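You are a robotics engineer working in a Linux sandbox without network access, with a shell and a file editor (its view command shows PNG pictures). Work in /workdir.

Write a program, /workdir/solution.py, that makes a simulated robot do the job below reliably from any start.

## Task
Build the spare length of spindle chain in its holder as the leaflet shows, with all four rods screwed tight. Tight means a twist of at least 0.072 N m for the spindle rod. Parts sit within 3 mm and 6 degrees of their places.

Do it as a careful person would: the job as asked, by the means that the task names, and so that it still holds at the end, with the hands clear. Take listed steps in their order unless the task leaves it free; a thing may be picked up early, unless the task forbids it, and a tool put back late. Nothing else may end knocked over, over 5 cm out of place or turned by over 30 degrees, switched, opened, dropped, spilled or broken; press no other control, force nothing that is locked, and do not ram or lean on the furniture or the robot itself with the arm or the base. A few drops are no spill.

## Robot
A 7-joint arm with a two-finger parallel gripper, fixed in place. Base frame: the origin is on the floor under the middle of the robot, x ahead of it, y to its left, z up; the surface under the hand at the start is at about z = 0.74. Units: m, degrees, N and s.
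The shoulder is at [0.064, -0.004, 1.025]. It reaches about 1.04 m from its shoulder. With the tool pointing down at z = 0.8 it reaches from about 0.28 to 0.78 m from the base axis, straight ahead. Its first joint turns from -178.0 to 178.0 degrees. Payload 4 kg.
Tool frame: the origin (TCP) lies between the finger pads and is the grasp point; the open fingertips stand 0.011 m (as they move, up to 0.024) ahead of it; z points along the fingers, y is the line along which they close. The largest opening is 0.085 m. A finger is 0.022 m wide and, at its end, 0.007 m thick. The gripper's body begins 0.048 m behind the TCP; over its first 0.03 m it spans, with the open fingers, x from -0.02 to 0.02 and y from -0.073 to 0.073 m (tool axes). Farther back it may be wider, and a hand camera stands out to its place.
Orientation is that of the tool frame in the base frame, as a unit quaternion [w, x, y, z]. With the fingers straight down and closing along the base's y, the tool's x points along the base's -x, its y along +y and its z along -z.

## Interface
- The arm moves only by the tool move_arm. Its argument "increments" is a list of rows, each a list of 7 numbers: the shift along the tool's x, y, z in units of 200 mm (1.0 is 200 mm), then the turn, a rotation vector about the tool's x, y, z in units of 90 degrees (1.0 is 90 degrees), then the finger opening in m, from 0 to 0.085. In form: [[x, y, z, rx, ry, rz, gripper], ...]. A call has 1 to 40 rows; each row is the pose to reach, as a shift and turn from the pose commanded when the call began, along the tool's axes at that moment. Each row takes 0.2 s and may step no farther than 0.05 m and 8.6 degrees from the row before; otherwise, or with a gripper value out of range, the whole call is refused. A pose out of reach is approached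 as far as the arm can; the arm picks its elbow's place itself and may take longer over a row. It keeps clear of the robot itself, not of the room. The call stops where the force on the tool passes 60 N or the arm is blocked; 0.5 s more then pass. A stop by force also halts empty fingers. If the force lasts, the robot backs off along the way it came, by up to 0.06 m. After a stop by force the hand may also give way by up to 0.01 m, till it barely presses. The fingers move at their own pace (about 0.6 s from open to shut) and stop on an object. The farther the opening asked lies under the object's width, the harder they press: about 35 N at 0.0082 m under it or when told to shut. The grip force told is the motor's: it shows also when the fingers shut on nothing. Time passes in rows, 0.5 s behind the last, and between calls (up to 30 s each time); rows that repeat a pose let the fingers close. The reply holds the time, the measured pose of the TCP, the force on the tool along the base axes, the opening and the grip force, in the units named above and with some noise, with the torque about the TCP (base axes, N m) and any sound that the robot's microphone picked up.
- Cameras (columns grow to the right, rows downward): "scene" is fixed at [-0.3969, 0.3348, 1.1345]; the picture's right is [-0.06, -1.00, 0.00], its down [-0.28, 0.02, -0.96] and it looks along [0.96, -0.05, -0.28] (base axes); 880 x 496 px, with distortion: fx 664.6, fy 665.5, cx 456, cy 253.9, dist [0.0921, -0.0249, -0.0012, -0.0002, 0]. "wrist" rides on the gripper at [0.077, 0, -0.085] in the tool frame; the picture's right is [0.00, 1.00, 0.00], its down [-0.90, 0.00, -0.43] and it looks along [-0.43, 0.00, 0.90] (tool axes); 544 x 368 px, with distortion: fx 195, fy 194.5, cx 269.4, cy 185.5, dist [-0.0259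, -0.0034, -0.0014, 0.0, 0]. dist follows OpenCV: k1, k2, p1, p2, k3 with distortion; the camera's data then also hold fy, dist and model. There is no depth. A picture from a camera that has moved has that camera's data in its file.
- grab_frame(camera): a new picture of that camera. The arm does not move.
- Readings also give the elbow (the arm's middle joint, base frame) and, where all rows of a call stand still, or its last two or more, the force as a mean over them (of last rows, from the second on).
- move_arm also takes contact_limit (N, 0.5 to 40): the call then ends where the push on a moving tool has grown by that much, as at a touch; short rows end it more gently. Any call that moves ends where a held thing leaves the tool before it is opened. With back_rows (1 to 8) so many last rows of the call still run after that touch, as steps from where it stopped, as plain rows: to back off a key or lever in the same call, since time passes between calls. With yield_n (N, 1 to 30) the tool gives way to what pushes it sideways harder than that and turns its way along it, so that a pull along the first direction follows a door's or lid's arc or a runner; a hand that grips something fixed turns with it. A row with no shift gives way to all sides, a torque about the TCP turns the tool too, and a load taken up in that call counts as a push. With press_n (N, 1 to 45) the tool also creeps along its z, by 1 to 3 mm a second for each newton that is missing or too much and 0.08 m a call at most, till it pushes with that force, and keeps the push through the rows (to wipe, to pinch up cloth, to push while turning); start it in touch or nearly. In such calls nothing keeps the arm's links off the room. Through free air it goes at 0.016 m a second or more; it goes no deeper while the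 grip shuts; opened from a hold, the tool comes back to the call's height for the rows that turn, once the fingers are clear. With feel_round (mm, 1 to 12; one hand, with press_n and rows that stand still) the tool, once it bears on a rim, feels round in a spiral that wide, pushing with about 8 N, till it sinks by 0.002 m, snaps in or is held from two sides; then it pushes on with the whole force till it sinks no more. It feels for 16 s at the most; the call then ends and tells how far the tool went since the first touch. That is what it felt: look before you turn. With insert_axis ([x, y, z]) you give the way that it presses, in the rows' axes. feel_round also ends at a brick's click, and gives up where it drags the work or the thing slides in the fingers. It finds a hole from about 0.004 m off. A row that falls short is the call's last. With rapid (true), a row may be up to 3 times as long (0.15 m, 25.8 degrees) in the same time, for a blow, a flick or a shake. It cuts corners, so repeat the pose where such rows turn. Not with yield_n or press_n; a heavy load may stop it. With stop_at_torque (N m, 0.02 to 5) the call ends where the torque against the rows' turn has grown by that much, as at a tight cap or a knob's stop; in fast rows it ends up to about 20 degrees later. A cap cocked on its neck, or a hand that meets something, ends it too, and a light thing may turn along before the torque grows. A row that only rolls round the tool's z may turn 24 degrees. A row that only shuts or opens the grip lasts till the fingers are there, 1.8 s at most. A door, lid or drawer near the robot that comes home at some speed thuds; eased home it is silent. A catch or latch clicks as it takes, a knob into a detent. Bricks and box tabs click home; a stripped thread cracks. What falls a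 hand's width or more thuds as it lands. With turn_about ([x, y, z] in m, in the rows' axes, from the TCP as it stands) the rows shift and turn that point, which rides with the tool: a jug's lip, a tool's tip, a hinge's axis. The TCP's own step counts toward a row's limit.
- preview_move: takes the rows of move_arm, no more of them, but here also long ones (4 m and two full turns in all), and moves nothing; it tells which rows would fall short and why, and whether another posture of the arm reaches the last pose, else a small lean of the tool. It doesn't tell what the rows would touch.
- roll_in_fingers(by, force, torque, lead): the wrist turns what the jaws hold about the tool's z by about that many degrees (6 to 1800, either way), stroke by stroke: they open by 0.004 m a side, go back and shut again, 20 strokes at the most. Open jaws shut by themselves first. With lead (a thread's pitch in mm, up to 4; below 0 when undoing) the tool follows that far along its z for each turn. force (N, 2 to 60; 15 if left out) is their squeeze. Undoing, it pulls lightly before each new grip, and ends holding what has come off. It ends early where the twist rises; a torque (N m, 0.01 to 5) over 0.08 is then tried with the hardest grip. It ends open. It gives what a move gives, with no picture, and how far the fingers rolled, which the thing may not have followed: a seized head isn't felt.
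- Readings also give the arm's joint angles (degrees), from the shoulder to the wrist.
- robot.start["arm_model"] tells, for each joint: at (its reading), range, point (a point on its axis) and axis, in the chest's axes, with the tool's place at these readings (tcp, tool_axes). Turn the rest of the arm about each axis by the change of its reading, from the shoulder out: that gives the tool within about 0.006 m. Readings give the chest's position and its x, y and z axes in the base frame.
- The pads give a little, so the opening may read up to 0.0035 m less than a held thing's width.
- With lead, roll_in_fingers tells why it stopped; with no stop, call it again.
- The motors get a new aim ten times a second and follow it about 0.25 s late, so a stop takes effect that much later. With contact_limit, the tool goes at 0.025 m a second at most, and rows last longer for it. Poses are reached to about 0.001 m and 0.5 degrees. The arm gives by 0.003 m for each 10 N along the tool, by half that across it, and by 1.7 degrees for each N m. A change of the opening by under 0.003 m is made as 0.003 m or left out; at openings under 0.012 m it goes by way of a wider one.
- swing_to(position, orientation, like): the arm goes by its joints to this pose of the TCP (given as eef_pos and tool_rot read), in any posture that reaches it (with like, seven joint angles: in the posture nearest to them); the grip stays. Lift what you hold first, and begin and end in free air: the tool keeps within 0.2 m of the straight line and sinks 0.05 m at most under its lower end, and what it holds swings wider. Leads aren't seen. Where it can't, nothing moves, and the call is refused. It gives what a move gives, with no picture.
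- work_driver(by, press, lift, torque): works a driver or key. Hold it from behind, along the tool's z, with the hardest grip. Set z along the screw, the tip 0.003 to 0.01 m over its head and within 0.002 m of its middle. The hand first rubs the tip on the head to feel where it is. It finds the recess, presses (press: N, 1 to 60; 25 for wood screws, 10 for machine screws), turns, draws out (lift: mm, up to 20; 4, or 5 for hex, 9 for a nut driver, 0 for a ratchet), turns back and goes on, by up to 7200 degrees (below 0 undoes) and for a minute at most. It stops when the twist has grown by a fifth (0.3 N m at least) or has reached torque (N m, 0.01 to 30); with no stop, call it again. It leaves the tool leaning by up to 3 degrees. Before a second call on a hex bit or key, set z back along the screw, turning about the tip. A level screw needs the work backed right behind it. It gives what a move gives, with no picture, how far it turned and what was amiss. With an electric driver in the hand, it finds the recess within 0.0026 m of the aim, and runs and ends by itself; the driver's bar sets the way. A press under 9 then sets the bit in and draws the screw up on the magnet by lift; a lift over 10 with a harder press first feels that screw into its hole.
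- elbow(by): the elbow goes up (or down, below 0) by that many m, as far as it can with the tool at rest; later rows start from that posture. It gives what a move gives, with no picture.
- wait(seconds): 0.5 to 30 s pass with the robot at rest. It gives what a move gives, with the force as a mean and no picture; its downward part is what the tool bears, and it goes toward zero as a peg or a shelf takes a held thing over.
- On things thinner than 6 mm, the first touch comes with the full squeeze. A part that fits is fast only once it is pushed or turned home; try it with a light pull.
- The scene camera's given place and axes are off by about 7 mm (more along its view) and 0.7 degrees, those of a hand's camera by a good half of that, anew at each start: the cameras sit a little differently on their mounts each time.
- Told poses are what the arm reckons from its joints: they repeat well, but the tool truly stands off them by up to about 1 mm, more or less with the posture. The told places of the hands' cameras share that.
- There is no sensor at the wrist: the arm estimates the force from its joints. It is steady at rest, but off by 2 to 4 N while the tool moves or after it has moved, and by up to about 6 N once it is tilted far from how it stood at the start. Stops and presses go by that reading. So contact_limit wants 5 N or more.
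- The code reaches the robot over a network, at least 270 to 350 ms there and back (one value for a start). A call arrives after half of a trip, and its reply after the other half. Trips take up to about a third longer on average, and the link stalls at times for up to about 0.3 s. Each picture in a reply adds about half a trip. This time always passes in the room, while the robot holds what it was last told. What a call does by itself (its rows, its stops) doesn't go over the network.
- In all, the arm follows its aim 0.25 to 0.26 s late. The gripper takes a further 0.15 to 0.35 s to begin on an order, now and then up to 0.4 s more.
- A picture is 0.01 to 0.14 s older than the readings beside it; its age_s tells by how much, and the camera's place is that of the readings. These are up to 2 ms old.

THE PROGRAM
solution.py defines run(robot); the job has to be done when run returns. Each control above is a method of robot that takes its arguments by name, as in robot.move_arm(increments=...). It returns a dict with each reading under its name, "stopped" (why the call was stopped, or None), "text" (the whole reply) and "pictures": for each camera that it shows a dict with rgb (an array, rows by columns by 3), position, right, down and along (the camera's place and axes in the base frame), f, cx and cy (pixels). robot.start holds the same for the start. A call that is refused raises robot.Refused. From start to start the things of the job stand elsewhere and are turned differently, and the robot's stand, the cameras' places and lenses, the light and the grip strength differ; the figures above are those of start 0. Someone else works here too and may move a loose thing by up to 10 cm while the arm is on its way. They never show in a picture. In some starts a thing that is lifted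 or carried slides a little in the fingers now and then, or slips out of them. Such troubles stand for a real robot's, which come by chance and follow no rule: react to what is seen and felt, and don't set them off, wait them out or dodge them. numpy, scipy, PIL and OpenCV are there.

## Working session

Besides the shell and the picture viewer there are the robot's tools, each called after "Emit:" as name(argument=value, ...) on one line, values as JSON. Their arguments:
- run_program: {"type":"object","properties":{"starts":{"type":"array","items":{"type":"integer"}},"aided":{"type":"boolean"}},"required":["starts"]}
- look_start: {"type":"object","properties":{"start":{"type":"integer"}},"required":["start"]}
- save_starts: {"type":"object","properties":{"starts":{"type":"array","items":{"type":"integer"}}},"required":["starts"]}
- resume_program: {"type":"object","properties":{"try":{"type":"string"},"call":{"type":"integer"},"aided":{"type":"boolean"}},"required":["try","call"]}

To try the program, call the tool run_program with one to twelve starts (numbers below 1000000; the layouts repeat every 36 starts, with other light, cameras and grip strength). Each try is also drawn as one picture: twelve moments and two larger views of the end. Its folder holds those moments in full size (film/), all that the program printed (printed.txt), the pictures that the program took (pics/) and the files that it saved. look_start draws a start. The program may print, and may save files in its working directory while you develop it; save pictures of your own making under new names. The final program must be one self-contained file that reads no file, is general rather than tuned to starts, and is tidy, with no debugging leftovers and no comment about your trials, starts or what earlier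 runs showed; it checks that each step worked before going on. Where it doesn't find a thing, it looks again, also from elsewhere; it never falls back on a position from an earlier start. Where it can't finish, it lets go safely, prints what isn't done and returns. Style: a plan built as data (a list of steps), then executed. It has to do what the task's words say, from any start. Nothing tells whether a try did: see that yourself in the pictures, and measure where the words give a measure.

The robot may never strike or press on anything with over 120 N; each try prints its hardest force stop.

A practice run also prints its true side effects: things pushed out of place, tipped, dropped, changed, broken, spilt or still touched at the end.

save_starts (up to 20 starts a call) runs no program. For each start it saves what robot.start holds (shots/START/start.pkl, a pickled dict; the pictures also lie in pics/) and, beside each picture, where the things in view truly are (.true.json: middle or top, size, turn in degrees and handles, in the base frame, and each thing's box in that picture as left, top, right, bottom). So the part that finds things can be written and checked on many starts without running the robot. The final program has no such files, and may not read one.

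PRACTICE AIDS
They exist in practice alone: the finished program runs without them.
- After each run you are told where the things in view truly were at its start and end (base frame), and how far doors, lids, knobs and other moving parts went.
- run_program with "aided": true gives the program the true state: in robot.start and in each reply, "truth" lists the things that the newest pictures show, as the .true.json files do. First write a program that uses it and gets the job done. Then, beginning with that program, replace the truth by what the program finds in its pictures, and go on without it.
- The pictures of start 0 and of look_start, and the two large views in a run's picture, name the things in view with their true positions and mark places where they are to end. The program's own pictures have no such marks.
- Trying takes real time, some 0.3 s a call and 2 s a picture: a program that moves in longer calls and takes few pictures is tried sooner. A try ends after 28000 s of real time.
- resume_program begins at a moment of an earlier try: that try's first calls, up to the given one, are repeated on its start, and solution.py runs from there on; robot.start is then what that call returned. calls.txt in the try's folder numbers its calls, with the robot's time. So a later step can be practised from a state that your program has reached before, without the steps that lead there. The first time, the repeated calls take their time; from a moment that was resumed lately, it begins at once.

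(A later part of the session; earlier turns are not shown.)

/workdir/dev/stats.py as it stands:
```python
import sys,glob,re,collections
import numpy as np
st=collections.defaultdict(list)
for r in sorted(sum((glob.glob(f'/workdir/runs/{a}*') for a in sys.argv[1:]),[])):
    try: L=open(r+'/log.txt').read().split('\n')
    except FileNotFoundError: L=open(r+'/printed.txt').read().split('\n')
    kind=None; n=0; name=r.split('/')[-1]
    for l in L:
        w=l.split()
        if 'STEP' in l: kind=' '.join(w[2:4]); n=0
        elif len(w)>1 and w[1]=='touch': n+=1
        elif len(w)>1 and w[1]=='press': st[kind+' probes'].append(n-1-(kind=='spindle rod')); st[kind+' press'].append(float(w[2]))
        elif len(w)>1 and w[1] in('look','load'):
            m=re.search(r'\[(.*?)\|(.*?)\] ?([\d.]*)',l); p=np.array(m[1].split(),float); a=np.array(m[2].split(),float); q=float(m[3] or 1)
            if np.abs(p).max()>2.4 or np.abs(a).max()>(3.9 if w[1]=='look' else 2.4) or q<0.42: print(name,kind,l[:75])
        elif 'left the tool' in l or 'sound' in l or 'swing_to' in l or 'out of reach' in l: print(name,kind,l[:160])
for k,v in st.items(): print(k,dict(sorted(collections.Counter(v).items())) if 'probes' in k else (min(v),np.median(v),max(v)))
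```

Emit:
run_program(starts=[92967,953915,583296,420889,555686,733111,266406,648368,311634,791316])

```text
start 92967: the program ran to its end; ended at 1644 s after 538 calls; force stops 0; side effects: none; picture: runs/031_start92967/film.png
truly, at the start (base frame, m): inner link middle [0.297, 0.367, 0.748], turned 57.0 degrees; pin link middle [0.214, 0.384, 0.755], turned -133.0 degrees; steel bush middle [0.406, 0.279, 0.748], turned -47.0 degrees; outer plate middle [0.321, 0.501, 0.754], turned -48.0 degrees; pin link middle [0.388, 0.228, 0.755], turned 33.0 degrees; steel bush middle [0.234, 0.484, 0.748], turned -54.0 degrees; outer plate middle [0.345, 0.529, 0.754], turned -45.0 degrees; spindle collar middle [0.488, 0.29, 0.751], turned -84.0 degrees; spindle collar middle [0.463, 0.441, 0.751], turned 156.0 degrees; spindle collar middle [0.443, 0.159, 0.751], turned -15.0 degrees; spindle collar middle [0.543, 0.378, 0.751], turned 13.0 degrees; spindle rod middle [0.55, 0.305, 0.811], turned 135.0 degrees; spindle rod middle [0.584, 0.272, 0.811], turned 135.0 degrees; spindle rod middle [0.618, 0.238, 0.811], turned 135.0 degrees; spindle rod middle [0.652, 0.204, 0.811], turned 135.0 degrees; leaflet middle [0.641, 0.518, 0.873], turned -42.0 degrees
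truly, at the end (base frame, m): inner link middle [0.4, 0.357, 0.763], turned 136.0 degrees; pin link middle [0.425, 0.332, 0.767], turned 134.0 degrees; steel bush middle [0.362, 0.394, 0.763], turned 48.0 degrees; outer plate middle [0.374, 0.381, 0.773], turned -45.0 degrees; pin link middle [0.375, 0.381, 0.767], turned -45.0 degrees; steel bush middle [0.437, 0.32, 0.763], turned -176.0 degrees; outer plate middle [0.424, 0.332, 0.773], turned -45.0 degrees; spindle collar middle [0.437, 0.32, 0.886], turned 166.0 degrees; spindle collar middle [0.362, 0.394, 0.886], turned -111.0 degrees; spindle collar middle [0.413, 0.346, 0.886], turned -71.0 degrees; spindle collar middle [0.387, 0.369, 0.886], turned 104.0 degrees; spindle rod middle [0.362, 0.394, 0.841], turned 143.0 degrees; spindle rod middle [0.387, 0.369, 0.841], turned 147.0 degrees; spindle rod middle [0.412, 0.345, 0.841], turned 145.0 degrees; spindle rod middle [0.437, 0.32, 0.841], turned 161.0 degrees; leaflet middle [0.641, 0.518, 0.873], turned -42.0 degrees
spindle rod at -52.5 mm: the part slipped out of the fingers
The chain is built and its rods are tight.

start 953915: the program ran to its end; ended at 1500 s after 489 calls; force stops 0; side effects: none; picture: runs/031_start953915/film.png
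truly, at the start (base frame, m): inner link middle [0.425, 0.274, 0.748], turned 41.0 degrees; pin link middle [0.564, 0.125, 0.755], turned -157.0 degrees; steel bush middle [0.343, 0.457, 0.748], turned -170.0 degrees; outer plate middle [0.454, 0.496, 0.754], turned -45.0 degrees; pin link middle [0.379, 0.414, 0.755], turned 169.0 degrees; steel bush middle [0.22, 0.466, 0.748], turned -53.0 degrees; outer plate middle [0.481, 0.524, 0.754], turned -42.0 degrees; spindle collar middle [0.652, 0.245, 0.751], turned -18.0 degrees; spindle collar middle [0.722, 0.08, 0.751], turned -70.0 degrees; spindle collar middle [0.343, 0.327, 0.751], turned 102.0 degrees; spindle collar middle [0.582, 0.217, 0.751], turned -155.0 degrees; spindle rod middle [0.692, 0.305, 0.811], turned 135.0 degrees; spindle rod middle [0.725, 0.272, 0.811], turned 135.0 degrees; spindle rod middle [0.759, 0.238, 0.811], turned 135.0 degrees; spindle rod middle [0.793, 0.204, 0.811], turned 135.0 degrees
truly, at the end (base frame, m): inner link middle [0.541, 0.357, 0.763], turned -44.0 degrees; steel bush middle [0.503, 0.395, 0.763], turned 39.0 degrees; outer plate middle [0.516, 0.381, 0.773], turned -44.0 degrees; steel bush middle [0.578, 0.319, 0.763], turned 108.0 degrees; outer plate middle [0.566, 0.332, 0.773], turned -46.0 degrees; spindle collar middle [0.528, 0.369, 0.886], turned -93.0 degrees; spindle collar middle [0.578, 0.319, 0.886], turned -113.0 degrees; spindle collar middle [0.554, 0.345, 0.886], turned 14.0 degrees; spindle collar middle [0.504, 0.395, 0.886], turned 130.0 degrees; spindle rod middle [0.503, 0.394, 0.841], turned 144.0 degrees; spindle rod middle [0.528, 0.369, 0.841], turned 173.0 degrees; spindle rod middle [0.554, 0.345, 0.841], turned 162.0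 degrees; spindle rod middle [0.578, 0.32, 0.841], turned 154.0 degrees; leaflet middle [0.788, 0.443, 0.873], turned -49.0 degrees
The chain is built and its rods are tight.

start 583296: the program ran to its end; ended at 1497 s after 475 calls; force stops 0; side effects: none; picture: runs/031_start583296/film.png
truly, at the start (base frame, m): inner link middle [0.361, 0.413, 0.748], turned 137.0 degrees; pin link middle [0.358, 0.307, 0.755], turned -159.0 degrees; steel bush middle [0.192, 0.323, 0.748], turned 28.0 degrees; outer plate middle [0.35, 0.534, 0.754], turned -50.0 degrees; pin link middle [0.165, 0.434, 0.755], turned 142.0 degrees; steel bush middle [0.133, 0.48, 0.748], turned -118.0 degrees; outer plate middle [0.38, 0.564, 0.754], turned -45.0 degrees; spindle collar middle [0.333, 0.349, 0.751], turned -68.0 degrees; spindle collar middle [0.417, 0.291, 0.751], turned 178.0 degrees; spindle collar middle [0.243, 0.441, 0.751], turned 62.0 degrees; spindle collar middle [0.301, 0.277, 0.751], turned -88.0 degrees; spindle rod middle [0.585, 0.341, 0.811], turned 135.0 degrees; spindle rod middle [0.619, 0.307, 0.811], turned 135.0 degrees; spindle rod middle [0.653, 0.273, 0.811], turned 135.0 degrees; spindle rod middle [0.687, 0.239, 0.811], turned 135.0 degrees
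truly, at the end (base frame, m): inner link middle [0.435, 0.392, 0.763], turned 136.0 degrees; pin link middle [0.41, 0.417, 0.767], turned 134.0 degrees; steel bush middle [0.472, 0.355, 0.763], turned -69.0 degrees; outer plate middle [0.41, 0.416, 0.773], turned -46.0 degrees; pin link middle [0.46, 0.367, 0.767], turned 134.0 degrees; steel bush middle [0.398, 0.429, 0.763], turned -68.0 degrees; outer plate middle [0.46, 0.368, 0.773], turned -46.0 degrees; spindle collar middle [0.423, 0.404, 0.886], turned -22.0 degrees; spindle collar middle [0.398, 0.429, 0.886], turned -48.0 degrees; spindle collar middle [0.472, 0.354, 0.886], turned -43.0 degrees; spindle collar middle [0.448, 0.38, 0.886], turned -178.0 degrees; spindle rod middle [0.398, 0.429, 0.841], turned 142.0 degrees; spindle rod middle [0.422, 0.404, 0.841], turned 147.0 degrees; spindle rod middle [0.448, 0.38, 0.841], turned 145.0 degrees; spindle rod middle [0.472, 0.354, 0.841], turned 158.0 degrees; leaflet middle [0.675, 0.521, 0.873], turned -59.0 degrees
The chain is built and its rods are tight.

start 420889: the program ran to its end; ended at 1794 s after 729 calls; force stops 0; side effects: none; picture: runs/031_start420889/film.png
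truly, at the start (base frame, m): inner link middle [0.382, 0.306, 0.748], turned 41.0 degrees; pin link middle [0.523, 0.4, 0.755], turned -122.0 degrees; steel bush middle [0.595, 0.223, 0.748], turned 4.0 degrees; outer plate middle [0.423, 0.462, 0.754], turned -45.0 degrees; pin link middle [0.476, 0.215, 0.755], turned 35.0 degrees; steel bush middle [0.504, 0.266, 0.748], turned 173.0 degrees; outer plate middle [0.445, 0.487, 0.754], turned -50.0 degrees; spindle collar middle [0.541, 0.224, 0.751], turned -16.0 degrees; spindle collar middle [0.618, 0.1, 0.751], turned 176.0 degrees; spindle collar middle [0.351, 0.36, 0.751], turned 7.0 degrees; spindle collar middle [0.543, -0.025, 0.751], turned -116.0 degrees; spindle rod middle [0.656, 0.27, 0.811], turned 135.0 degrees; spindle rod middle [0.69, 0.236, 0.811], turned 135.0 degrees; spindle rod middle [0.724, 0.202, 0.811], turned 135.0 degrees; spindle rod middle [0.758, 0.168, 0.811], turned 135.0 degrees; good cover middle [0.141, 0.82, 0.863], turned -72.0 degrees
truly, at the end (base frame, m): inner link middle [0.506, 0.322, 0.763], turned -44.0 degrees; pin link middle [0.531, 0.297, 0.767], turned -45.0 degrees; steel bush middle [0.468, 0.359, 0.763], turned -24.0 degrees; outer plate middle [0.48, 0.346, 0.773], turned -45.0 degrees; pin link middle [0.48, 0.346, 0.767], turned 135.0 degrees; steel bush middle [0.543, 0.285, 0.763], turned 81.0 degrees; outer plate middle [0.53, 0.298, 0.773], turned -44.0 degrees; spindle collar middle [0.493, 0.334, 0.886], turned 44.0 degrees; spindle collar middle [0.518, 0.309, 0.886], turned 113.0 degrees; spindle collar middle [0.468, 0.359, 0.886], turned -83.0 degrees; spindle collar middle [0.543, 0.285, 0.886], turned 156.0 degrees; spindle rod middle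 [0.468, 0.359, 0.841], turned 145.0 degrees; spindle rod middle [0.493, 0.334, 0.841], turned 148.0 degrees; spindle rod middle [0.518, 0.31, 0.841], turned 166.0 degrees; spindle rod middle [0.543, 0.285, 0.841], turned 158.0 degrees; leaflet middle [0.662, 0.56, 0.873], turned -53.0 degrees
truly, parts that move: brown mailer left inner wall turns from 90 (shut) to 0 (open) degrees: 0 at the start, 0 to 0 on the way, 0 at the end
pin link at +35 mm: the pin link did not go in
pin link at +35 mm: the pin link did not go in
The chain is built and its rods are tight.

start 555686: the program ran to its end; ended at 1491 s after 473 calls; force stops 0; side effects: none; picture: runs/031_start555686/film.png
truly, at the start (base frame, m): inner link middle [0.419, 0.299, 0.748], turned -40.0 degrees; pin link middle [0.311, 0.636, 0.755], turned 83.0 degrees; steel bush middle [0.353, 0.27, 0.748], turned 120.0 degrees; outer plate middle [0.391, 0.501, 0.754], turned -41.0 degrees; pin link middle [0.507, 0.179, 0.755], turned 25.0 degrees; steel bush middle [0.327, 0.404, 0.748], turned -174.0 degrees; outer plate middle [0.416, 0.529, 0.754], turned -45.0 degrees; spindle collar middle [0.566, 0.049, 0.751], turned -17.0 degrees; spindle collar middle [0.634, 0.194, 0.751], turned -130.0 degrees; spindle collar middle [0.485, 0.251, 0.751], turned -66.0 degrees; spindle collar middle [0.759, 0.141, 0.751], turned 148.0 degrees; spindle rod middle [0.621, 0.305, 0.811], turned 135.0 degrees; spindle rod middle [0.655, 0.272, 0.811], turned 135.0 degrees; spindle rod middle [0.689, 0.238, 0.811], turned 135.0 degrees; spindle rod middle [0.723, 0.204, 0.811], turned 135.0 degrees
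truly, at the end (base frame, m): inner link middle [0.47, 0.357, 0.763], turned -44.0 degrees; steel bush middle [0.433, 0.394, 0.763], turned -154.0 degrees; outer plate middle [0.445, 0.381, 0.773], turned -45.0 degrees; steel bush middle [0.508, 0.32, 0.763], turned 77.0 degrees; outer plate middle [0.495, 0.332, 0.773], turned -46.0 degrees; spindle collar middle [0.482, 0.345, 0.886], turned -65.0 degrees; spindle collar middle [0.458, 0.369, 0.886], turned 158.0 degrees; spindle collar middle [0.432, 0.394, 0.886], turned 55.0 degrees; spindle collar middle [0.507, 0.319, 0.886], turned 88.0 degrees; spindle rod middle [0.433, 0.394, 0.841], turned 143.0 degrees; spindle rod middle [0.457, 0.369, 0.841], turned 144.0 degrees; spindle rod middle [0.483, 0.345, 0.841], turned 140.0 degrees; spindle rod middle [0.507, 0.32, 0.841], turned 155.0 degrees; leaflet middle [0.674, 0.49, 0.873], turned -38.0 degrees; sample cover middle [0.803, 0.095, 0.755], turned 45.0 degrees
pin link at +35 mm: the arm did not reach the seat with that grasp
The chain is built and its rods are tight.

start 733111: the program ran to its end; ended at 1509 s after 463 calls; force stops 0; side effects: none; picture: runs/031_start733111/film.png
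truly, at the start (base frame, m): inner link middle [0.284, 0.451, 0.748], turned 114.0 degrees; pin link middle [0.424, 0.327, 0.755], turned -11.0 degrees; steel bush middle [0.146, 0.468, 0.748], turned -162.0 degrees; outer plate middle [0.351, 0.536, 0.754], turned -44.0 degrees; pin link middle [0.372, 0.208, 0.755], turned 58.0 degrees; steel bush middle [0.346, 0.638, 0.748], turned 81.0 degrees; outer plate middle [0.377, 0.561, 0.754], turned -40.0 degrees; spindle collar middle [0.533, 0.436, 0.751], turned -30.0 degrees; spindle collar middle [0.654, 0.083, 0.751], turned 58.0 degrees; spindle collar middle [0.202, 0.351, 0.751], turned -111.0 degrees; spindle collar middle [0.517, 0.019, 0.751], turned -45.0 degrees; spindle rod middle [0.585, 0.341, 0.811], turned 135.0 degrees; spindle rod middle [0.619, 0.307, 0.811], turned 135.0 degrees; spindle rod middle [0.653, 0.273, 0.811], turned 135.0 degrees; spindle rod middle [0.687, 0.239, 0.811], turned 135.0 degrees; sample cover middle [0.767, 0.131, 0.755], turned 45.0 degrees
truly, at the end (base frame, m): inner link middle [0.435, 0.392, 0.763], turned 136.0 degrees; pin link middle [0.46, 0.368, 0.767], turned -45.0 degrees; steel bush middle [0.472, 0.356, 0.763], turned 75.0 degrees; outer plate middle [0.41, 0.417, 0.773], turned -43.0 degrees; pin link middle [0.41, 0.417, 0.767], turned 136.0 degrees; steel bush middle [0.398, 0.429, 0.763], turned 163.0 degrees; outer plate middle [0.46, 0.368, 0.773], turned -44.0 degrees; spindle collar middle [0.397, 0.429, 0.886], turned 62.0 degrees; spindle collar middle [0.448, 0.38, 0.886], turned -1.0 degrees; spindle collar middle [0.423, 0.404, 0.886], turned -35.0 degrees; spindle collar middle [0.473, 0.355, 0.886], turned -135.0 degrees; spindle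 rod middle [0.398, 0.429, 0.841], turned 147.0 degrees; spindle rod middle [0.423, 0.405, 0.841], turned 144.0 degrees; spindle rod middle [0.448, 0.38, 0.841], turned 148.0 degrees; spindle rod middle [0.472, 0.355, 0.841], turned 157.0 degrees; leaflet middle [0.702, 0.546, 0.873], turned -50.0 degrees
truly, parts that move: brown mailer left inner wall turns from 90 (shut) to 0 (open) degrees: 0 at the start, 0 to 0 on the way, 0 at the end
The chain is built and its rods are tight.

start 266406: the program ran to its end; ended at 1483 s after 462 calls; force stops 0; side effects: none; picture: runs/031_start266406/film.png
truly, at the start (base frame, m): inner link middle [0.414, 0.549, 0.748], turned -101.0 degrees; pin link middle [0.402, 0.422, 0.755], turned 176.0 degrees; steel bush middle [0.669, 0.362, 0.748], turned -118.0 degrees; outer plate middle [0.489, 0.461, 0.754], turned -45.0 degrees; pin link middle [0.341, 0.373, 0.755], turned -167.0 degrees; steel bush middle [0.439, 0.361, 0.748], turned -15.0 degrees; outer plate middle [0.522, 0.494, 0.754], turned -45.0 degrees; spindle collar middle [0.543, 0.258, 0.751], turned 25.0 degrees; spindle collar middle [0.437, 0.183, 0.751], turned 38.0 degrees; spindle collar middle [0.62, 0.173, 0.751], turned -141.0 degrees; spindle collar middle [0.749, 0.153, 0.751], turned 90.0 degrees; spindle rod middle [0.727, 0.27, 0.811], turned 135.0 degrees; spindle rod middle [0.761, 0.236, 0.811], turned 135.0 degrees; spindle rod middle [0.795, 0.202, 0.811], turned 135.0 degrees; spindle rod middle [0.829, 0.168, 0.811], turned 135.0 degrees
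truly, at the end (base frame, m): inner link middle [0.576, 0.322, 0.763], turned 136.0 degrees; steel bush middle [0.614, 0.284, 0.763], turned -63.0 degrees; outer plate middle [0.551, 0.346, 0.773], turned -46.0 degrees; steel bush middle [0.539, 0.359, 0.763], turned -109.0 degrees; outer plate middle [0.601, 0.297, 0.773], turned -46.0 degrees; spindle collar middle [0.589, 0.31, 0.886], turned 69.0 degrees; spindle collar middle [0.564, 0.334, 0.886], turned -35.0 degrees; spindle collar middle [0.539, 0.359, 0.886], turned 158.0 degrees; spindle collar middle [0.613, 0.284, 0.886], turned 29.0 degrees; spindle rod middle [0.539, 0.359, 0.841], turned 159.0 degrees; spindle rod middle [0.563, 0.334, 0.841], turned 169.0 degrees; spindle rod middle [0.589, 0.31, 0.841], turned 166.0 degrees; spindle rod middle [0.613, 0.284, 0.841], turned 149.0 degrees; leaflet middle [0.811, 0.406, 0.873], turned -43.0 degrees
The chain is built and its rods are tight.

start 648368: the program ran to its end; ended at 1445 s after 463 calls; force stops 0; side effects: none; picture: runs/031_start648368/film.png
truly, at the start (base frame, m): inner link middle [0.3, -0.463, 0.748], turned -35.0 degrees; pin link middle [0.108, -0.322, 0.755], turned 51.0 degrees; steel bush middle [0.143, -0.274, 0.748], turned 148.0 degrees; outer plate middle [0.39, -0.348, 0.754], turned -135.0 degrees; pin link middle [0.245, -0.32, 0.755], turned 29.0 degrees; steel bush middle [0.307, -0.525, 0.748], turned -161.0 degrees; outer plate middle [0.423, -0.381, 0.754], turned -135.0 degrees; spindle collar middle [-0.016, -0.489, 0.751], turned 19.0 degrees; spindle collar middle [0.098, -0.445, 0.751], turned 66.0 degrees; spindle collar middle [0.18, -0.343, 0.751], turned -91.0 degrees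; spindle collar middle [0.04, -0.386, 0.751], turned -104.0 degrees; spindle rod middle [0.199, -0.586, 0.811], turned 45.0 degrees; spindle rod middle [0.165, -0.619, 0.811], turned 45.0 degrees; spindle rod middle [0.131, -0.653, 0.811], turned 45.0 degrees; spindle rod middle [0.097, -0.687, 0.811], turned 45.0 degrees; leaflet middle [0.404, -0.681, 0.873], turned -139.0 degrees
truly, at the end (base frame, m): inner link middle [0.251, -0.435, 0.763], turned -134.0 degrees; pin link middle [0.226, -0.46, 0.767], turned 44.0 degrees; steel bush middle [0.214, -0.473, 0.763], turned 86.0 degrees; outer plate middle [0.275, -0.41, 0.773], turned -137.0 degrees; pin link middle [0.275, -0.41, 0.767], turned 44.0 degrees; steel bush middle [0.287, -0.398, 0.763], turned 145.0 degrees; outer plate middle [0.226, -0.46, 0.773], turned -137.0 degrees; spindle collar middle [0.213, -0.473, 0.886], turned -12.0 degrees; spindle collar middle [0.263, -0.423, 0.886], turned 22.0 degrees; spindle collar middle [0.287, -0.398, 0.886], turned -152.0 degrees; spindle collar middle [0.238, -0.448, 0.886], turned -156.0 degrees; spindle rod middle [0.288, -0.398, 0.841], turned 83.0 degrees; spindle rod middle [0.263, -0.422, 0.841], turned 86.0 degrees; spindle rod middle [0.238, -0.448, 0.841], turned 84.0 degrees; spindle rod middle [0.213, -0.472, 0.841], turned 85.0 degrees; leaflet middle [0.404, -0.681, 0.873], turned -139.0 degrees
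The chain is built and its rods are tight.

start 311634: the program ran to its end; ended at 1705 s after 571 calls; force stops 0; side effects: none; picture: runs/031_start311634/film.png
truly, at the start (base frame, m): inner link middle [0.463, 0.307, 0.748], turned -132.0 degrees; pin link middle [0.542, 0.526, 0.755], turned 86.0 degrees; steel bush middle [0.417, 0.396, 0.748], turned 13.0 degrees; outer plate middle [0.383, 0.567, 0.754], turned -45.0 degrees; pin link middle [0.206, 0.527, 0.755], turned 12.0 degrees; steel bush middle [0.25, 0.417, 0.748], turned 104.0 degrees; outer plate middle [0.41, 0.592, 0.754], turned -41.0 degrees; spindle collar middle [0.81, 0.245, 0.751], turned -34.0 degrees; spindle collar middle [0.396, 0.495, 0.751], turned -67.0 degrees; spindle collar middle [0.386, 0.428, 0.751], turned 154.0 degrees; spindle collar middle [0.498, 0.562, 0.751], turned 135.0 degrees; spindle rod middle [0.621, 0.376, 0.811], turned 135.0 degrees; spindle rod middle [0.655, 0.342, 0.811], turned 135.0 degrees; spindle rod middle [0.689, 0.308, 0.811], turned 135.0 degrees; spindle rod middle [0.723, 0.274, 0.811], turned 135.0 degrees; sample cover middle [0.803, 0.166, 0.755], turned 45.0 degrees
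truly, at the end (base frame, m): inner link middle [0.471, 0.428, 0.763], turned -44.0 degrees; pin link middle [0.445, 0.452, 0.767], turned 135.0 degrees; steel bush middle [0.433, 0.465, 0.763], turned 120.0 degrees; outer plate middle [0.446, 0.452, 0.773], turned -46.0 degrees; steel bush middle [0.508, 0.39, 0.763], turned -4.0 degrees; outer plate middle [0.495, 0.403, 0.773], turned -46.0 degrees; spindle collar middle [0.483, 0.415, 0.886], turned -96.0 degrees; spindle collar middle [0.508, 0.39, 0.886], turned 112.0 degrees; spindle collar middle [0.458, 0.439, 0.886], turned -146.0 degrees; spindle collar middle [0.434, 0.464, 0.886], turned -135.0 degrees; spindle rod middle [0.433, 0.465, 0.841], turned 142.0 degrees; spindle rod middle [0.458, 0.44, 0.841], turned 146.0 degrees; spindle rod middle [0.483, 0.415, 0.841], turned 143.0 degrees; spindle rod middle [0.508, 0.39, 0.841], turned 159.0 degrees; leaflet middle [0.703, 0.605, 0.873], turned -53.0 degrees; sample cover middle [0.803, 0.166, 0.755], turned 45.0 degrees
pin link at +35 mm: the part slipped out of the fingers
steel bush at -52.5 mm: the part slipped out of the fingers
The chain is built and its rods are tight.

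start 791316: the program ran to its end; ended at 1549 s after 494 calls; force stops 0; side effects: none; picture: runs/031_start791316/film.png
truly, at the start (base frame, m): inner link middle [0.363, 0.163, 0.748], turned -109.0 degrees; pin link middle [0.527, 0.381, 0.755], turned -20.0 degrees; steel bush middle [0.401, 0.241, 0.748], turned 59.0 degrees; outer plate middle [0.391, 0.437, 0.754], turned -39.0 degrees; pin link middle [0.267, 0.265, 0.755], turned 146.0 degrees; steel bush middle [0.295, 0.503, 0.748], turned 70.0 degrees; outer plate middle [0.416, 0.458, 0.754], turned -45.0 degrees; spindle collar middle [0.292, 0.309, 0.751], turned 141.0 degrees; spindle collar middle [0.565, 0.087, 0.751], turned 139.0 degrees; spindle collar middle [0.472, 0.053, 0.751], turned 48.0 degrees; spindle collar middle [0.561, 0.286, 0.751], turned -3.0 degrees; spindle rod middle [0.621, 0.235, 0.811], turned 135.0 degrees; spindle rod middle [0.655, 0.201, 0.811], turned 135.0 degrees; spindle rod middle [0.689, 0.167, 0.811], turned 135.0 degrees; spindle rod middle [0.723, 0.133, 0.811], turned 135.0 degrees; sample cover middle [0.803, 0.025, 0.755], turned 45.0 degrees
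truly, at the end (base frame, m): inner link middle [0.47, 0.287, 0.763], turned 136.0 degrees; pin link middle [0.445, 0.311, 0.767], turned -46.0 degrees; steel bush middle [0.433, 0.324, 0.763], turned -32.0 degrees; outer plate middle [0.445, 0.311, 0.773], turned -46.0 degrees; pin link middle [0.495, 0.262, 0.767], turned 134.0 degrees; steel bush middle [0.507, 0.249, 0.763], turned -36.0 degrees; outer plate middle [0.495, 0.261, 0.773], turned -46.0 degrees; spindle collar middle [0.507, 0.248, 0.886], turned 17.0 degrees; spindle collar middle [0.457, 0.299, 0.886], turned 78.0 degrees; spindle collar middle [0.483, 0.274, 0.886], turned 3.0 degrees; spindle collar middle [0.433, 0.323, 0.886], turned -77.0 degrees; spindle rod middle [0.433, 0.324, 0.841], turned 144.0 degrees; spindle rod middle [0.457, 0.298, 0.841], turned 146.0 degrees; spindle rod middle [0.483, 0.274, 0.841], turned 177.0 degrees; spindle rod middle [0.507, 0.249, 0.841], turned 160.0 degrees; leaflet middle [0.707, 0.46, 0.873], turned -42.0 degrees
spindle collar at -17.5 mm: the spindle collar is no longer where it was
The chain is built and its rods are tight.
```

```bash
cd /workdir; python3 dev/stats.py 031_ | grep -v " press"; for s in 420889 555686; do echo == $s; awk '/STEP pin link at \+35/{p=1} /STEP inner/{p=0} p' runs/031_start$s/log.txt | cut -c1-100 | awk '/touch True/{n++; if(n>6 && n%6) next} 1'; done
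```

```text
031_start266406 None   ! 4 swing_to None [] [-15.4, 0.8, -26.4, 89.3, 0.3, 89.9, 0.1]
031_start311634 pin link   ! 64 move_arm stopped in row 5: the held thing left the tool; the commanded pose is now the measured one [] [47.3, 41.2, -17.1, 94.2, 15.3, 46.9, 3.9]
031_start311634 steel bush   ! 147 move_arm stopped in row 1: the held thing left the tool; the commanded pose is now the measured one [] [41.0, 44.3, -11.7, 86.1, 10.8, 50.6, -11.5]
031_start420889 pin link    69 load [-1.7 0.0 -0.0|0.1 -3.0 -0.0] 0.5884
031_start420889 pin link    281 look [-1.1 4.2 0.0|0.0 0.0 -0.2] 0.8702 41 0 11 51
031_start555686 pin link    39 load [-0.4 -0.1 0.0|0.5 0.9 -4.0] 1
031_start583296 spindle rod    263 look [0.9 -2.6 0.0|0.0 0.0 0.0] 0.951 6 0 12 1
031_start733111 None   ! 4 swing_to None [] [-23.3, 1.2, -37.0, 89.1, 0.6, 89.9, -0.1]
031_start733111 steel bush   ! 108 swing_to None [] [13.6, 1.0, -32.8, 89.1, 0.6, 90.0, -0.2]
031_start791316 spindle collar    404 look [0.0 0.5 0.0|0.0 0.0 0.0] 0.0002242 20 0 12 7
031_start92967 pin link    40 load [-0.3 -0.2 -0.0|0.3 0.6 -3.0] 0.972
031_start92967 spindle rod   ! 216 move_arm stopped in row 8: the held thing left the tool; the commanded pose is now the measured one [] [48.3, 34.9, 12.6, 106.2, -10.7, 39.9, -26.0]
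pin link probes {1: 20}
inner link probes {1: 9, 2: 1}
steel bush probes {1: 19, 6: 1}
outer plate probes {1: 12, 2: 5, 4: 1, 5: 1, 6: 1}
spindle rod probes {1: 35, 2: 4, 3: 1}
spindle collar probes {1: 38, 4: 1, 5: 1}
== 420889
 57 STEP pin link at +35 mm
   59 look [-0.2 0.4 0.0|0.0 0.0 0.3] 0.9373 41 10 4 -73
   64 reach False [-0.3 -0.0 0.2|0.3 0.1 0.1] 1.575
   65 grip 0.0408 38.3
   66 load [0.3 -0.3 0.0|-0.0 0.0 0.1] 0.953
   69 wide [-10.8 0.0 6.8|-0.2 8.1 -0.1] 0.6958
   69 load [-1.7 0.0 -0.0|0.1 -3.0 -0.0] 0.5884
   69 holder [0.2 -0.0 0.0|0.0 0.0 0.1] 0.9224
   74 touch True [-0.4 -0.2 -0.3|0.4 -0.0 -0.1]
   77 touch True [0.1 0.2 -0.1|-0.0 -0.2 -0.1]
   81 touch True [0.3 -0.3 0.2|0.0 0.3 -0.1]
   87 touch True [0.1 -0.5 -0.1|0.2 -0.1 0.5]
   91 touch True [0.2 -0.1 -0.1|-0.3 0.2 -0.2]
   97 touch True [0.8 0.5 0.1|-0.2 -0.4 -0.2]
   130 touch True [0.3 0.7 0.1|-0.0 -0.2 -0.1]
   160 touch True [0.6 0.3 0.5|0.1 -0.2 -0.1]
pin link at +35 mm: the pin link did not go in
 167 STEP pin link at +35 mm
   170 wide [0.9 0.2 -0.8|-0.2 5.9 0.0] 0.9825
   170 load [-0.4 0.2 -0.1|-0.0 0.4 -0.0] 0.6339
   170 holder [0.1 0.2 0.0|0.0 0.0 -0.0] 0.9739
   194 touch True [0.5 0.1 0.6|-0.1 -0.3 0.2]
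   228 touch True [-0.3 -0.2 0.7|-0.1 0.1 -0.2]
   260 touch True [0.2 -0.0 1.2|0.3 0.1 -0.1]
pin link at +35 mm: the pin link did not go in
 273 STEP pin link at +35 mm
   276 put [0.57668316 0.41064253 0.77641838] [-0.1 -0.7 0.7|0.1 -0.0 0.3] 7 52
   281 look [-1.1 4.2 0.0|0.0 0.0 -0.2] 0.8702 41 0 11 51
   286 reach False [0.5 -0.4 0.2|0.1 -0.1 0.0] 1.599
   287 grip 0.0408 38.8
   288 load [-0.8 -0.2 0.0|-0.0 0.0 -0.1] 0.9151
   291 wide [-0.2 0.1 -0.2|-0.0 1.2 -0.1] 0.9626
   291 load [-0.3 0.1 -0.1|0.0 1.0 0.1] 0.9434
   291 holder [0.0 0.0 0.0|0.0 0.0 -0.1] 1
   295 slid [-0.2 0.9 -0.1|-0.2 -0.1 0.3] [-1.5, -4.7, 4.5]
   303 press 1.158 0.0283
== 555686
 55 STEP pin link at +35 mm
   57 look [0.6 -0.3 0.0|0.0 0.0 0.1] 0.8869 41 32 -3 -76
   59 reach False [-0.4 0.3 -0.0|-0.1 -0.1 0.1] 1.356
   60 grip 0.0408 39.7
   61 load [-0.3 0.2 0.0|-0.0 0.0 0.5] 0.8925
   64 put [0.40647728 0.20194694 0.7784003 ] [-0.5 0.4 1.0|-0.1 0.2 -0.0] 32 60
   69 look [0.1 0.4 0.0|0.0 0.0 -0.1] 0.7786 41 0 11 58
   74 reach False [0.3 0.2 -1.1|-0.1 -0.2 0.0] 1.599
   75 grip 0.0408 39.2
   76 load [-0.1 -0.0 0.0|0.0 -0.0 -0.6] 0.9286
pin link at +35 mm: the arm did not reach the seat with that grasp
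 77 STEP pin link at +35 mm
   80 wide [-0.7 -0.0 0.5|-0.5 1.1 0.0] 0.9545
   80 load [-0.2 0.1 0.0|-0.2 0.7 0.2] 0.9818
   80 holder [0.2 0.4 0.0|0.0 0.0 -0.1] 0.9923
   85 touch True [0.1 0.3 6.0|-0.1 0.0 -0.1]
   86 slid [-0.5 0.3 0.0|-0.2 0.3 -0.0] [-0.7, 0.1, 4.6]
   91 touch True [0.8 0.3 -0.1|-0.1 -0.3 -0.1]
   91 press 0.7703 0.0283
```

```bash
cd /workdir && cat build.sh && ls src backup && wc -l src/*.py && cat src/h_hands.py
```

```text
#!/bin/bash
# build.sh [extra files...]  -> solution.py ; without extras the dev lines (note(...), '# dev') are stripped
cd /workdir
if [ $# -eq 0 ]; then cat src/[a-z]_*.py | grep -vE '^\s*note\(|# dev$' > solution.py; else cat src/[a-z]_*.py "$@" > solution.py; fi
python3 -c "import ast;ast.parse(open('solution.py').read())"
backup:
src_v2
src_v3
src_v4
src_v5
src_v6
src_v7
src_v8

src:
a_geometry.py
b_arm.py
c_camera.py
d_finder.py
e_bench.py
f_grasp.py
g_eyes.py
h_hands.py
i_job.py
  310 src/a_geometry.py
  150 src/b_arm.py
  259 src/c_camera.py
  253 src/d_finder.py
  175 src/e_bench.py
  128 src/f_grasp.py
   64 src/g_eyes.py
  154 src/h_hands.py
  309 src/i_job.py
 1802 total
# ---------------------------------------------------------------- handling parts

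LET_GO, SQUEEZE = 3 * MM, 12 * MM


class Hands:
    """Picks parts up, carries them, stands them up and sets them down."""

    def __init__(self, arm, eyes, bench):
        self.arm, self.eyes, self.bench = arm, eyes, bench
        self.load, self.width, self.failed = None, 0.0, []

    def travel(self, goal):
        self.arm.go(*route(self.arm, self.bench.obstacles(), goal, self.load))

    def plan_grasp(self, thing, steep=False):
        return best_grasp(self.arm, self.bench, thing, steep, self.failed)

    def inspect(self, spot):
        """Near views of a spot from several sides, each from as low as is clear."""
        arm, obstacles, views = self.arm, self.bench.obstacles(), []
        arm.grip = 0.085
        for yaw, tilt in CLOSE_LOOKS[::2]:
            for height in np.arange(0.07, 0.2, 0.02):
                pose = Pose(spot + UP * height, hand_axes(arm.bearing(spot) + yaw, tilt))
                if arm.reaches(pose) and clearance(obstacles, pose, arm.grip) >= AMPLE:
                    self.travel(pose)
                    views.append(self.eyes.look())
                    break
        return views

    def fetch(self, kind):
        """Take an upright part of this kind; where only fallen ones are left, stand one up first."""
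        things = [thing for thing in self.bench.loose if thing.kind == kind]
        options = [grasp for grasp in map(self.plan_grasp, things) if grasp]
        grasp = max(options, default=None, key=lambda grasp: (
            not grasp.rough, grasp.merit - 0.02 * length(grasp.thing.pose.p - self.bench.holder.p)))
        self.pick(self.plan_grasp(self.stand_up(grasp.thing)) if grasp and grasp.rough else grasp)

    def stand_up(self, thing):
        """Turn a fallen part upright; if the hand cannot lean there, first lay it where it can."""
        def roomy(lying):
            grasp = self.plan_grasp(lying, steep=True)
            return grasp and grasp.merit > 6 * MM

        if thing.propped or not thing.lying:
            self.pick(self.plan_grasp(thing))
            self.bench.loose.remove(self.put_down(thing.rest))
            raise Trouble(f'the {thing.kind} has been moved to open mat and has to be found again')
        if not roomy(thing):
            self.pick(self.plan_grasp(thing))
            thing = self.put_down(thing.rest, roomy)
        self.pick(self.plan_grasp(thing, steep=True))
        if self.load.pose.R[2, 2] > 0:
            self.load.pose = self.load.pose.nudged([0, 0, self.load.shape.cloud[:, 2].max(), np.pi, 0, 0])
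        return self.put_down()

    def pick(self, grasp):
        if not grasp:
            raise Trouble('no such part is to be seen within reach')
        arm, thing = self.arm, grasp.thing
        self.failed.append(grasp.tool)
        arm.grip = max(grasp.opening, 0.04)
        self.travel(grasp.tool.raised(LOOK_HEIGHT))
        before = thing.pose  # dev
        match = measure([self.eyes.look()], thing, 4)
        note('look', before.inverse() @ thing.pose, match, grasp.width / MM, round(grasp.tool.lean / DEG), round(grasp.merit / MM), round(arm.twist(grasp.tool) / DEG))
        if match < (0.5 if thing.score > SURE else 0.4):
            self.bench.missed.append(thing)
            raise Trouble(f'the {thing.kind} is no longer where it was')
        arm.grip = grasp.opening
        arm.settle(grasp.tool.raised(LOOK_HEIGHT - 10 * MM))
        self.reach_down(grasp)
        arm.set_grip(grasp.width - SQUEEZE)
        note('grip', arm.opening, arm.reading['finger_force'])
        give = (9 if grasp.rough else 4) * MM
        if not max(1.5 * MM, grasp.width - give) < arm.opening < grasp.width + give / 2:
            arm.set_grip(grasp.opening)
            raise Trouble(f'the fingers missed the {thing.kind}')
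        self.failed.pop()
        self.bench.loose.remove(thing)
        base = arm.pose.inverse() @ thing.base.spun(0 if grasp.rough or thing.lying else grasp.spin)
        base = base.shifted([0, grasp.within.inverse().p[1] - base.p[1], 0])
        self.load, self.width = Thing(thing.kind, base @ thing.rest), grasp.width
        if not (grasp.rough or thing.lying or thing.kind == 'spindle rod'):
            self.measure_load(self.eyes.look(), (1, 0.5, 0, 0, 0, 3))
        arm.go(arm.aim.raised(LOOK_HEIGHT))

    def reach_down(self, grasp):
        """Lower the open fingers round a part; where they have to graze what it lies on, feel for that."""
        arm, tool, mat = self.arm, grasp.tool, self.bench.surface.p[2]
        grazes = grasp.thing.propped or lowest_points(tool, grasp.width)[0] < mat + 1.2 * MM
        swing = lowest_points(tool, grasp.opening)[0] - lowest_points(tool, grasp.width)[0]
        touched = arm.lower(arm.aim.at_height(tool.p[2] - grazes * (swing + 8 * MM)), step=(2 if grazes else 4) * MM)
        note('reach', touched, tool.inverse() @ arm.pose, swing / MM)
        if touched and arm.pose.p[2] > tool.p[2] + grasp.slack:
            raise Trouble(f'the fingers met something beside the {grasp.thing.kind}')
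        if grazes or touched:
            arm.go(arm.aim.raised(swing + 0.5 * MM))

    def fit_load(self, view, spread, search):
        """The held part's pose in the tool and its match; in level axes with x across the pads and z down."""
        load, tool = self.load, view.tool
        spread = np.array(spread, float) * [1, 1, 1, 1, 1, not load.shape.round]
        frame = Pose(tool.out([0, 0, fingertip(self.arm.opening) - 8 * MM]),
                     hand_axes(np.arctan2(tool.R[0, 1], -tool.R[1, 1])))
        search = [(axis, far, step) for axis, far, step in search if spread[axis]]
        pose, match = fit([view], load.shape, tool @ load.pose, spread, search, frame)
        note('load' if spread[0] < 4 else 'wide', frame.inverse() @ pose @ (tool @ load.pose).inverse() @ frame, match)
        return tool.inverse() @ pose, match

    def measure_load(self, view, spread, search=()):
        pose, match = self.fit_load(view, spread, search)
        if match > 0.4:
            self.load.pose = pose
        return match

    def check_load(self, view):
        """Measure the held part closely; one that has slid askew in the fingers is taken afresh."""
        slid, rival = self.fit_load(view, (4, 0.4, 3, 1, 10, 10), ((0, 6, 1), (2, 4.5, 1.5), (4, 15, 5), (5, 16, 4)))
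        if rival > self.measure_load(view, (1, 0.4, 0.3, 0.5, 1, 2), ((0, 2, 0.5),)) + 0.35:
            self.load.pose = slid
            self.regrip(f'the {self.load.kind} had slid in the fingers')

    def regrip(self, reason):
        self.pick(self.plan_grasp(self.put_down()))
        raise Trouble(reason)

    def release(self, play=LET_GO):
        self.load = None
        self.arm.set_grip(self.width + 2 * play)

    def put_down(self, rest=Pose(), suits=lambda thing: True):
        """Set the held part on open mat, resting in the given way, at a place that suits."""
        arm, load, obstacles = self.arm, self.load, self.bench.obstacles()
        opening = self.width + 10 * MM
        yaws = np.arange(0, 360, 15) * DEG
        for spot in self.bench.free_spots()[:150]:
            things = [Thing(load.kind, upright(spot, yaw) @ rest, rest) for yaw in yaws]
            for thing in sorted(things, key=lambda thing: abs(arm.twist(thing.pose @ load.pose.inverse()))):
                tool = thing.pose @ load.pose.inverse()
                if (hand_fits(arm, self.bench, tool, opening) and clearance(obstacles, tool, opening, load) >= AMPLE
                        and suits(thing)):
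                    self.travel(tool.raised(25 * MM))
                    arm.lower(tool.raised(-15 * MM))
                    note('put', tool.p, tool.inverse() @ arm.pose, round(tool.lean / DEG), round(arm.twist(tool) / DEG))
                    arm.move(arm.aim.raised(1 * MM))
                    self.release(5 * MM)
                    self.bench.loose.append(thing)
                    arm.go(arm.aim.raised(LOOK_HEIGHT))
                    return thing
        raise Trouble(f'there is no room to put the {load.kind} down')
```

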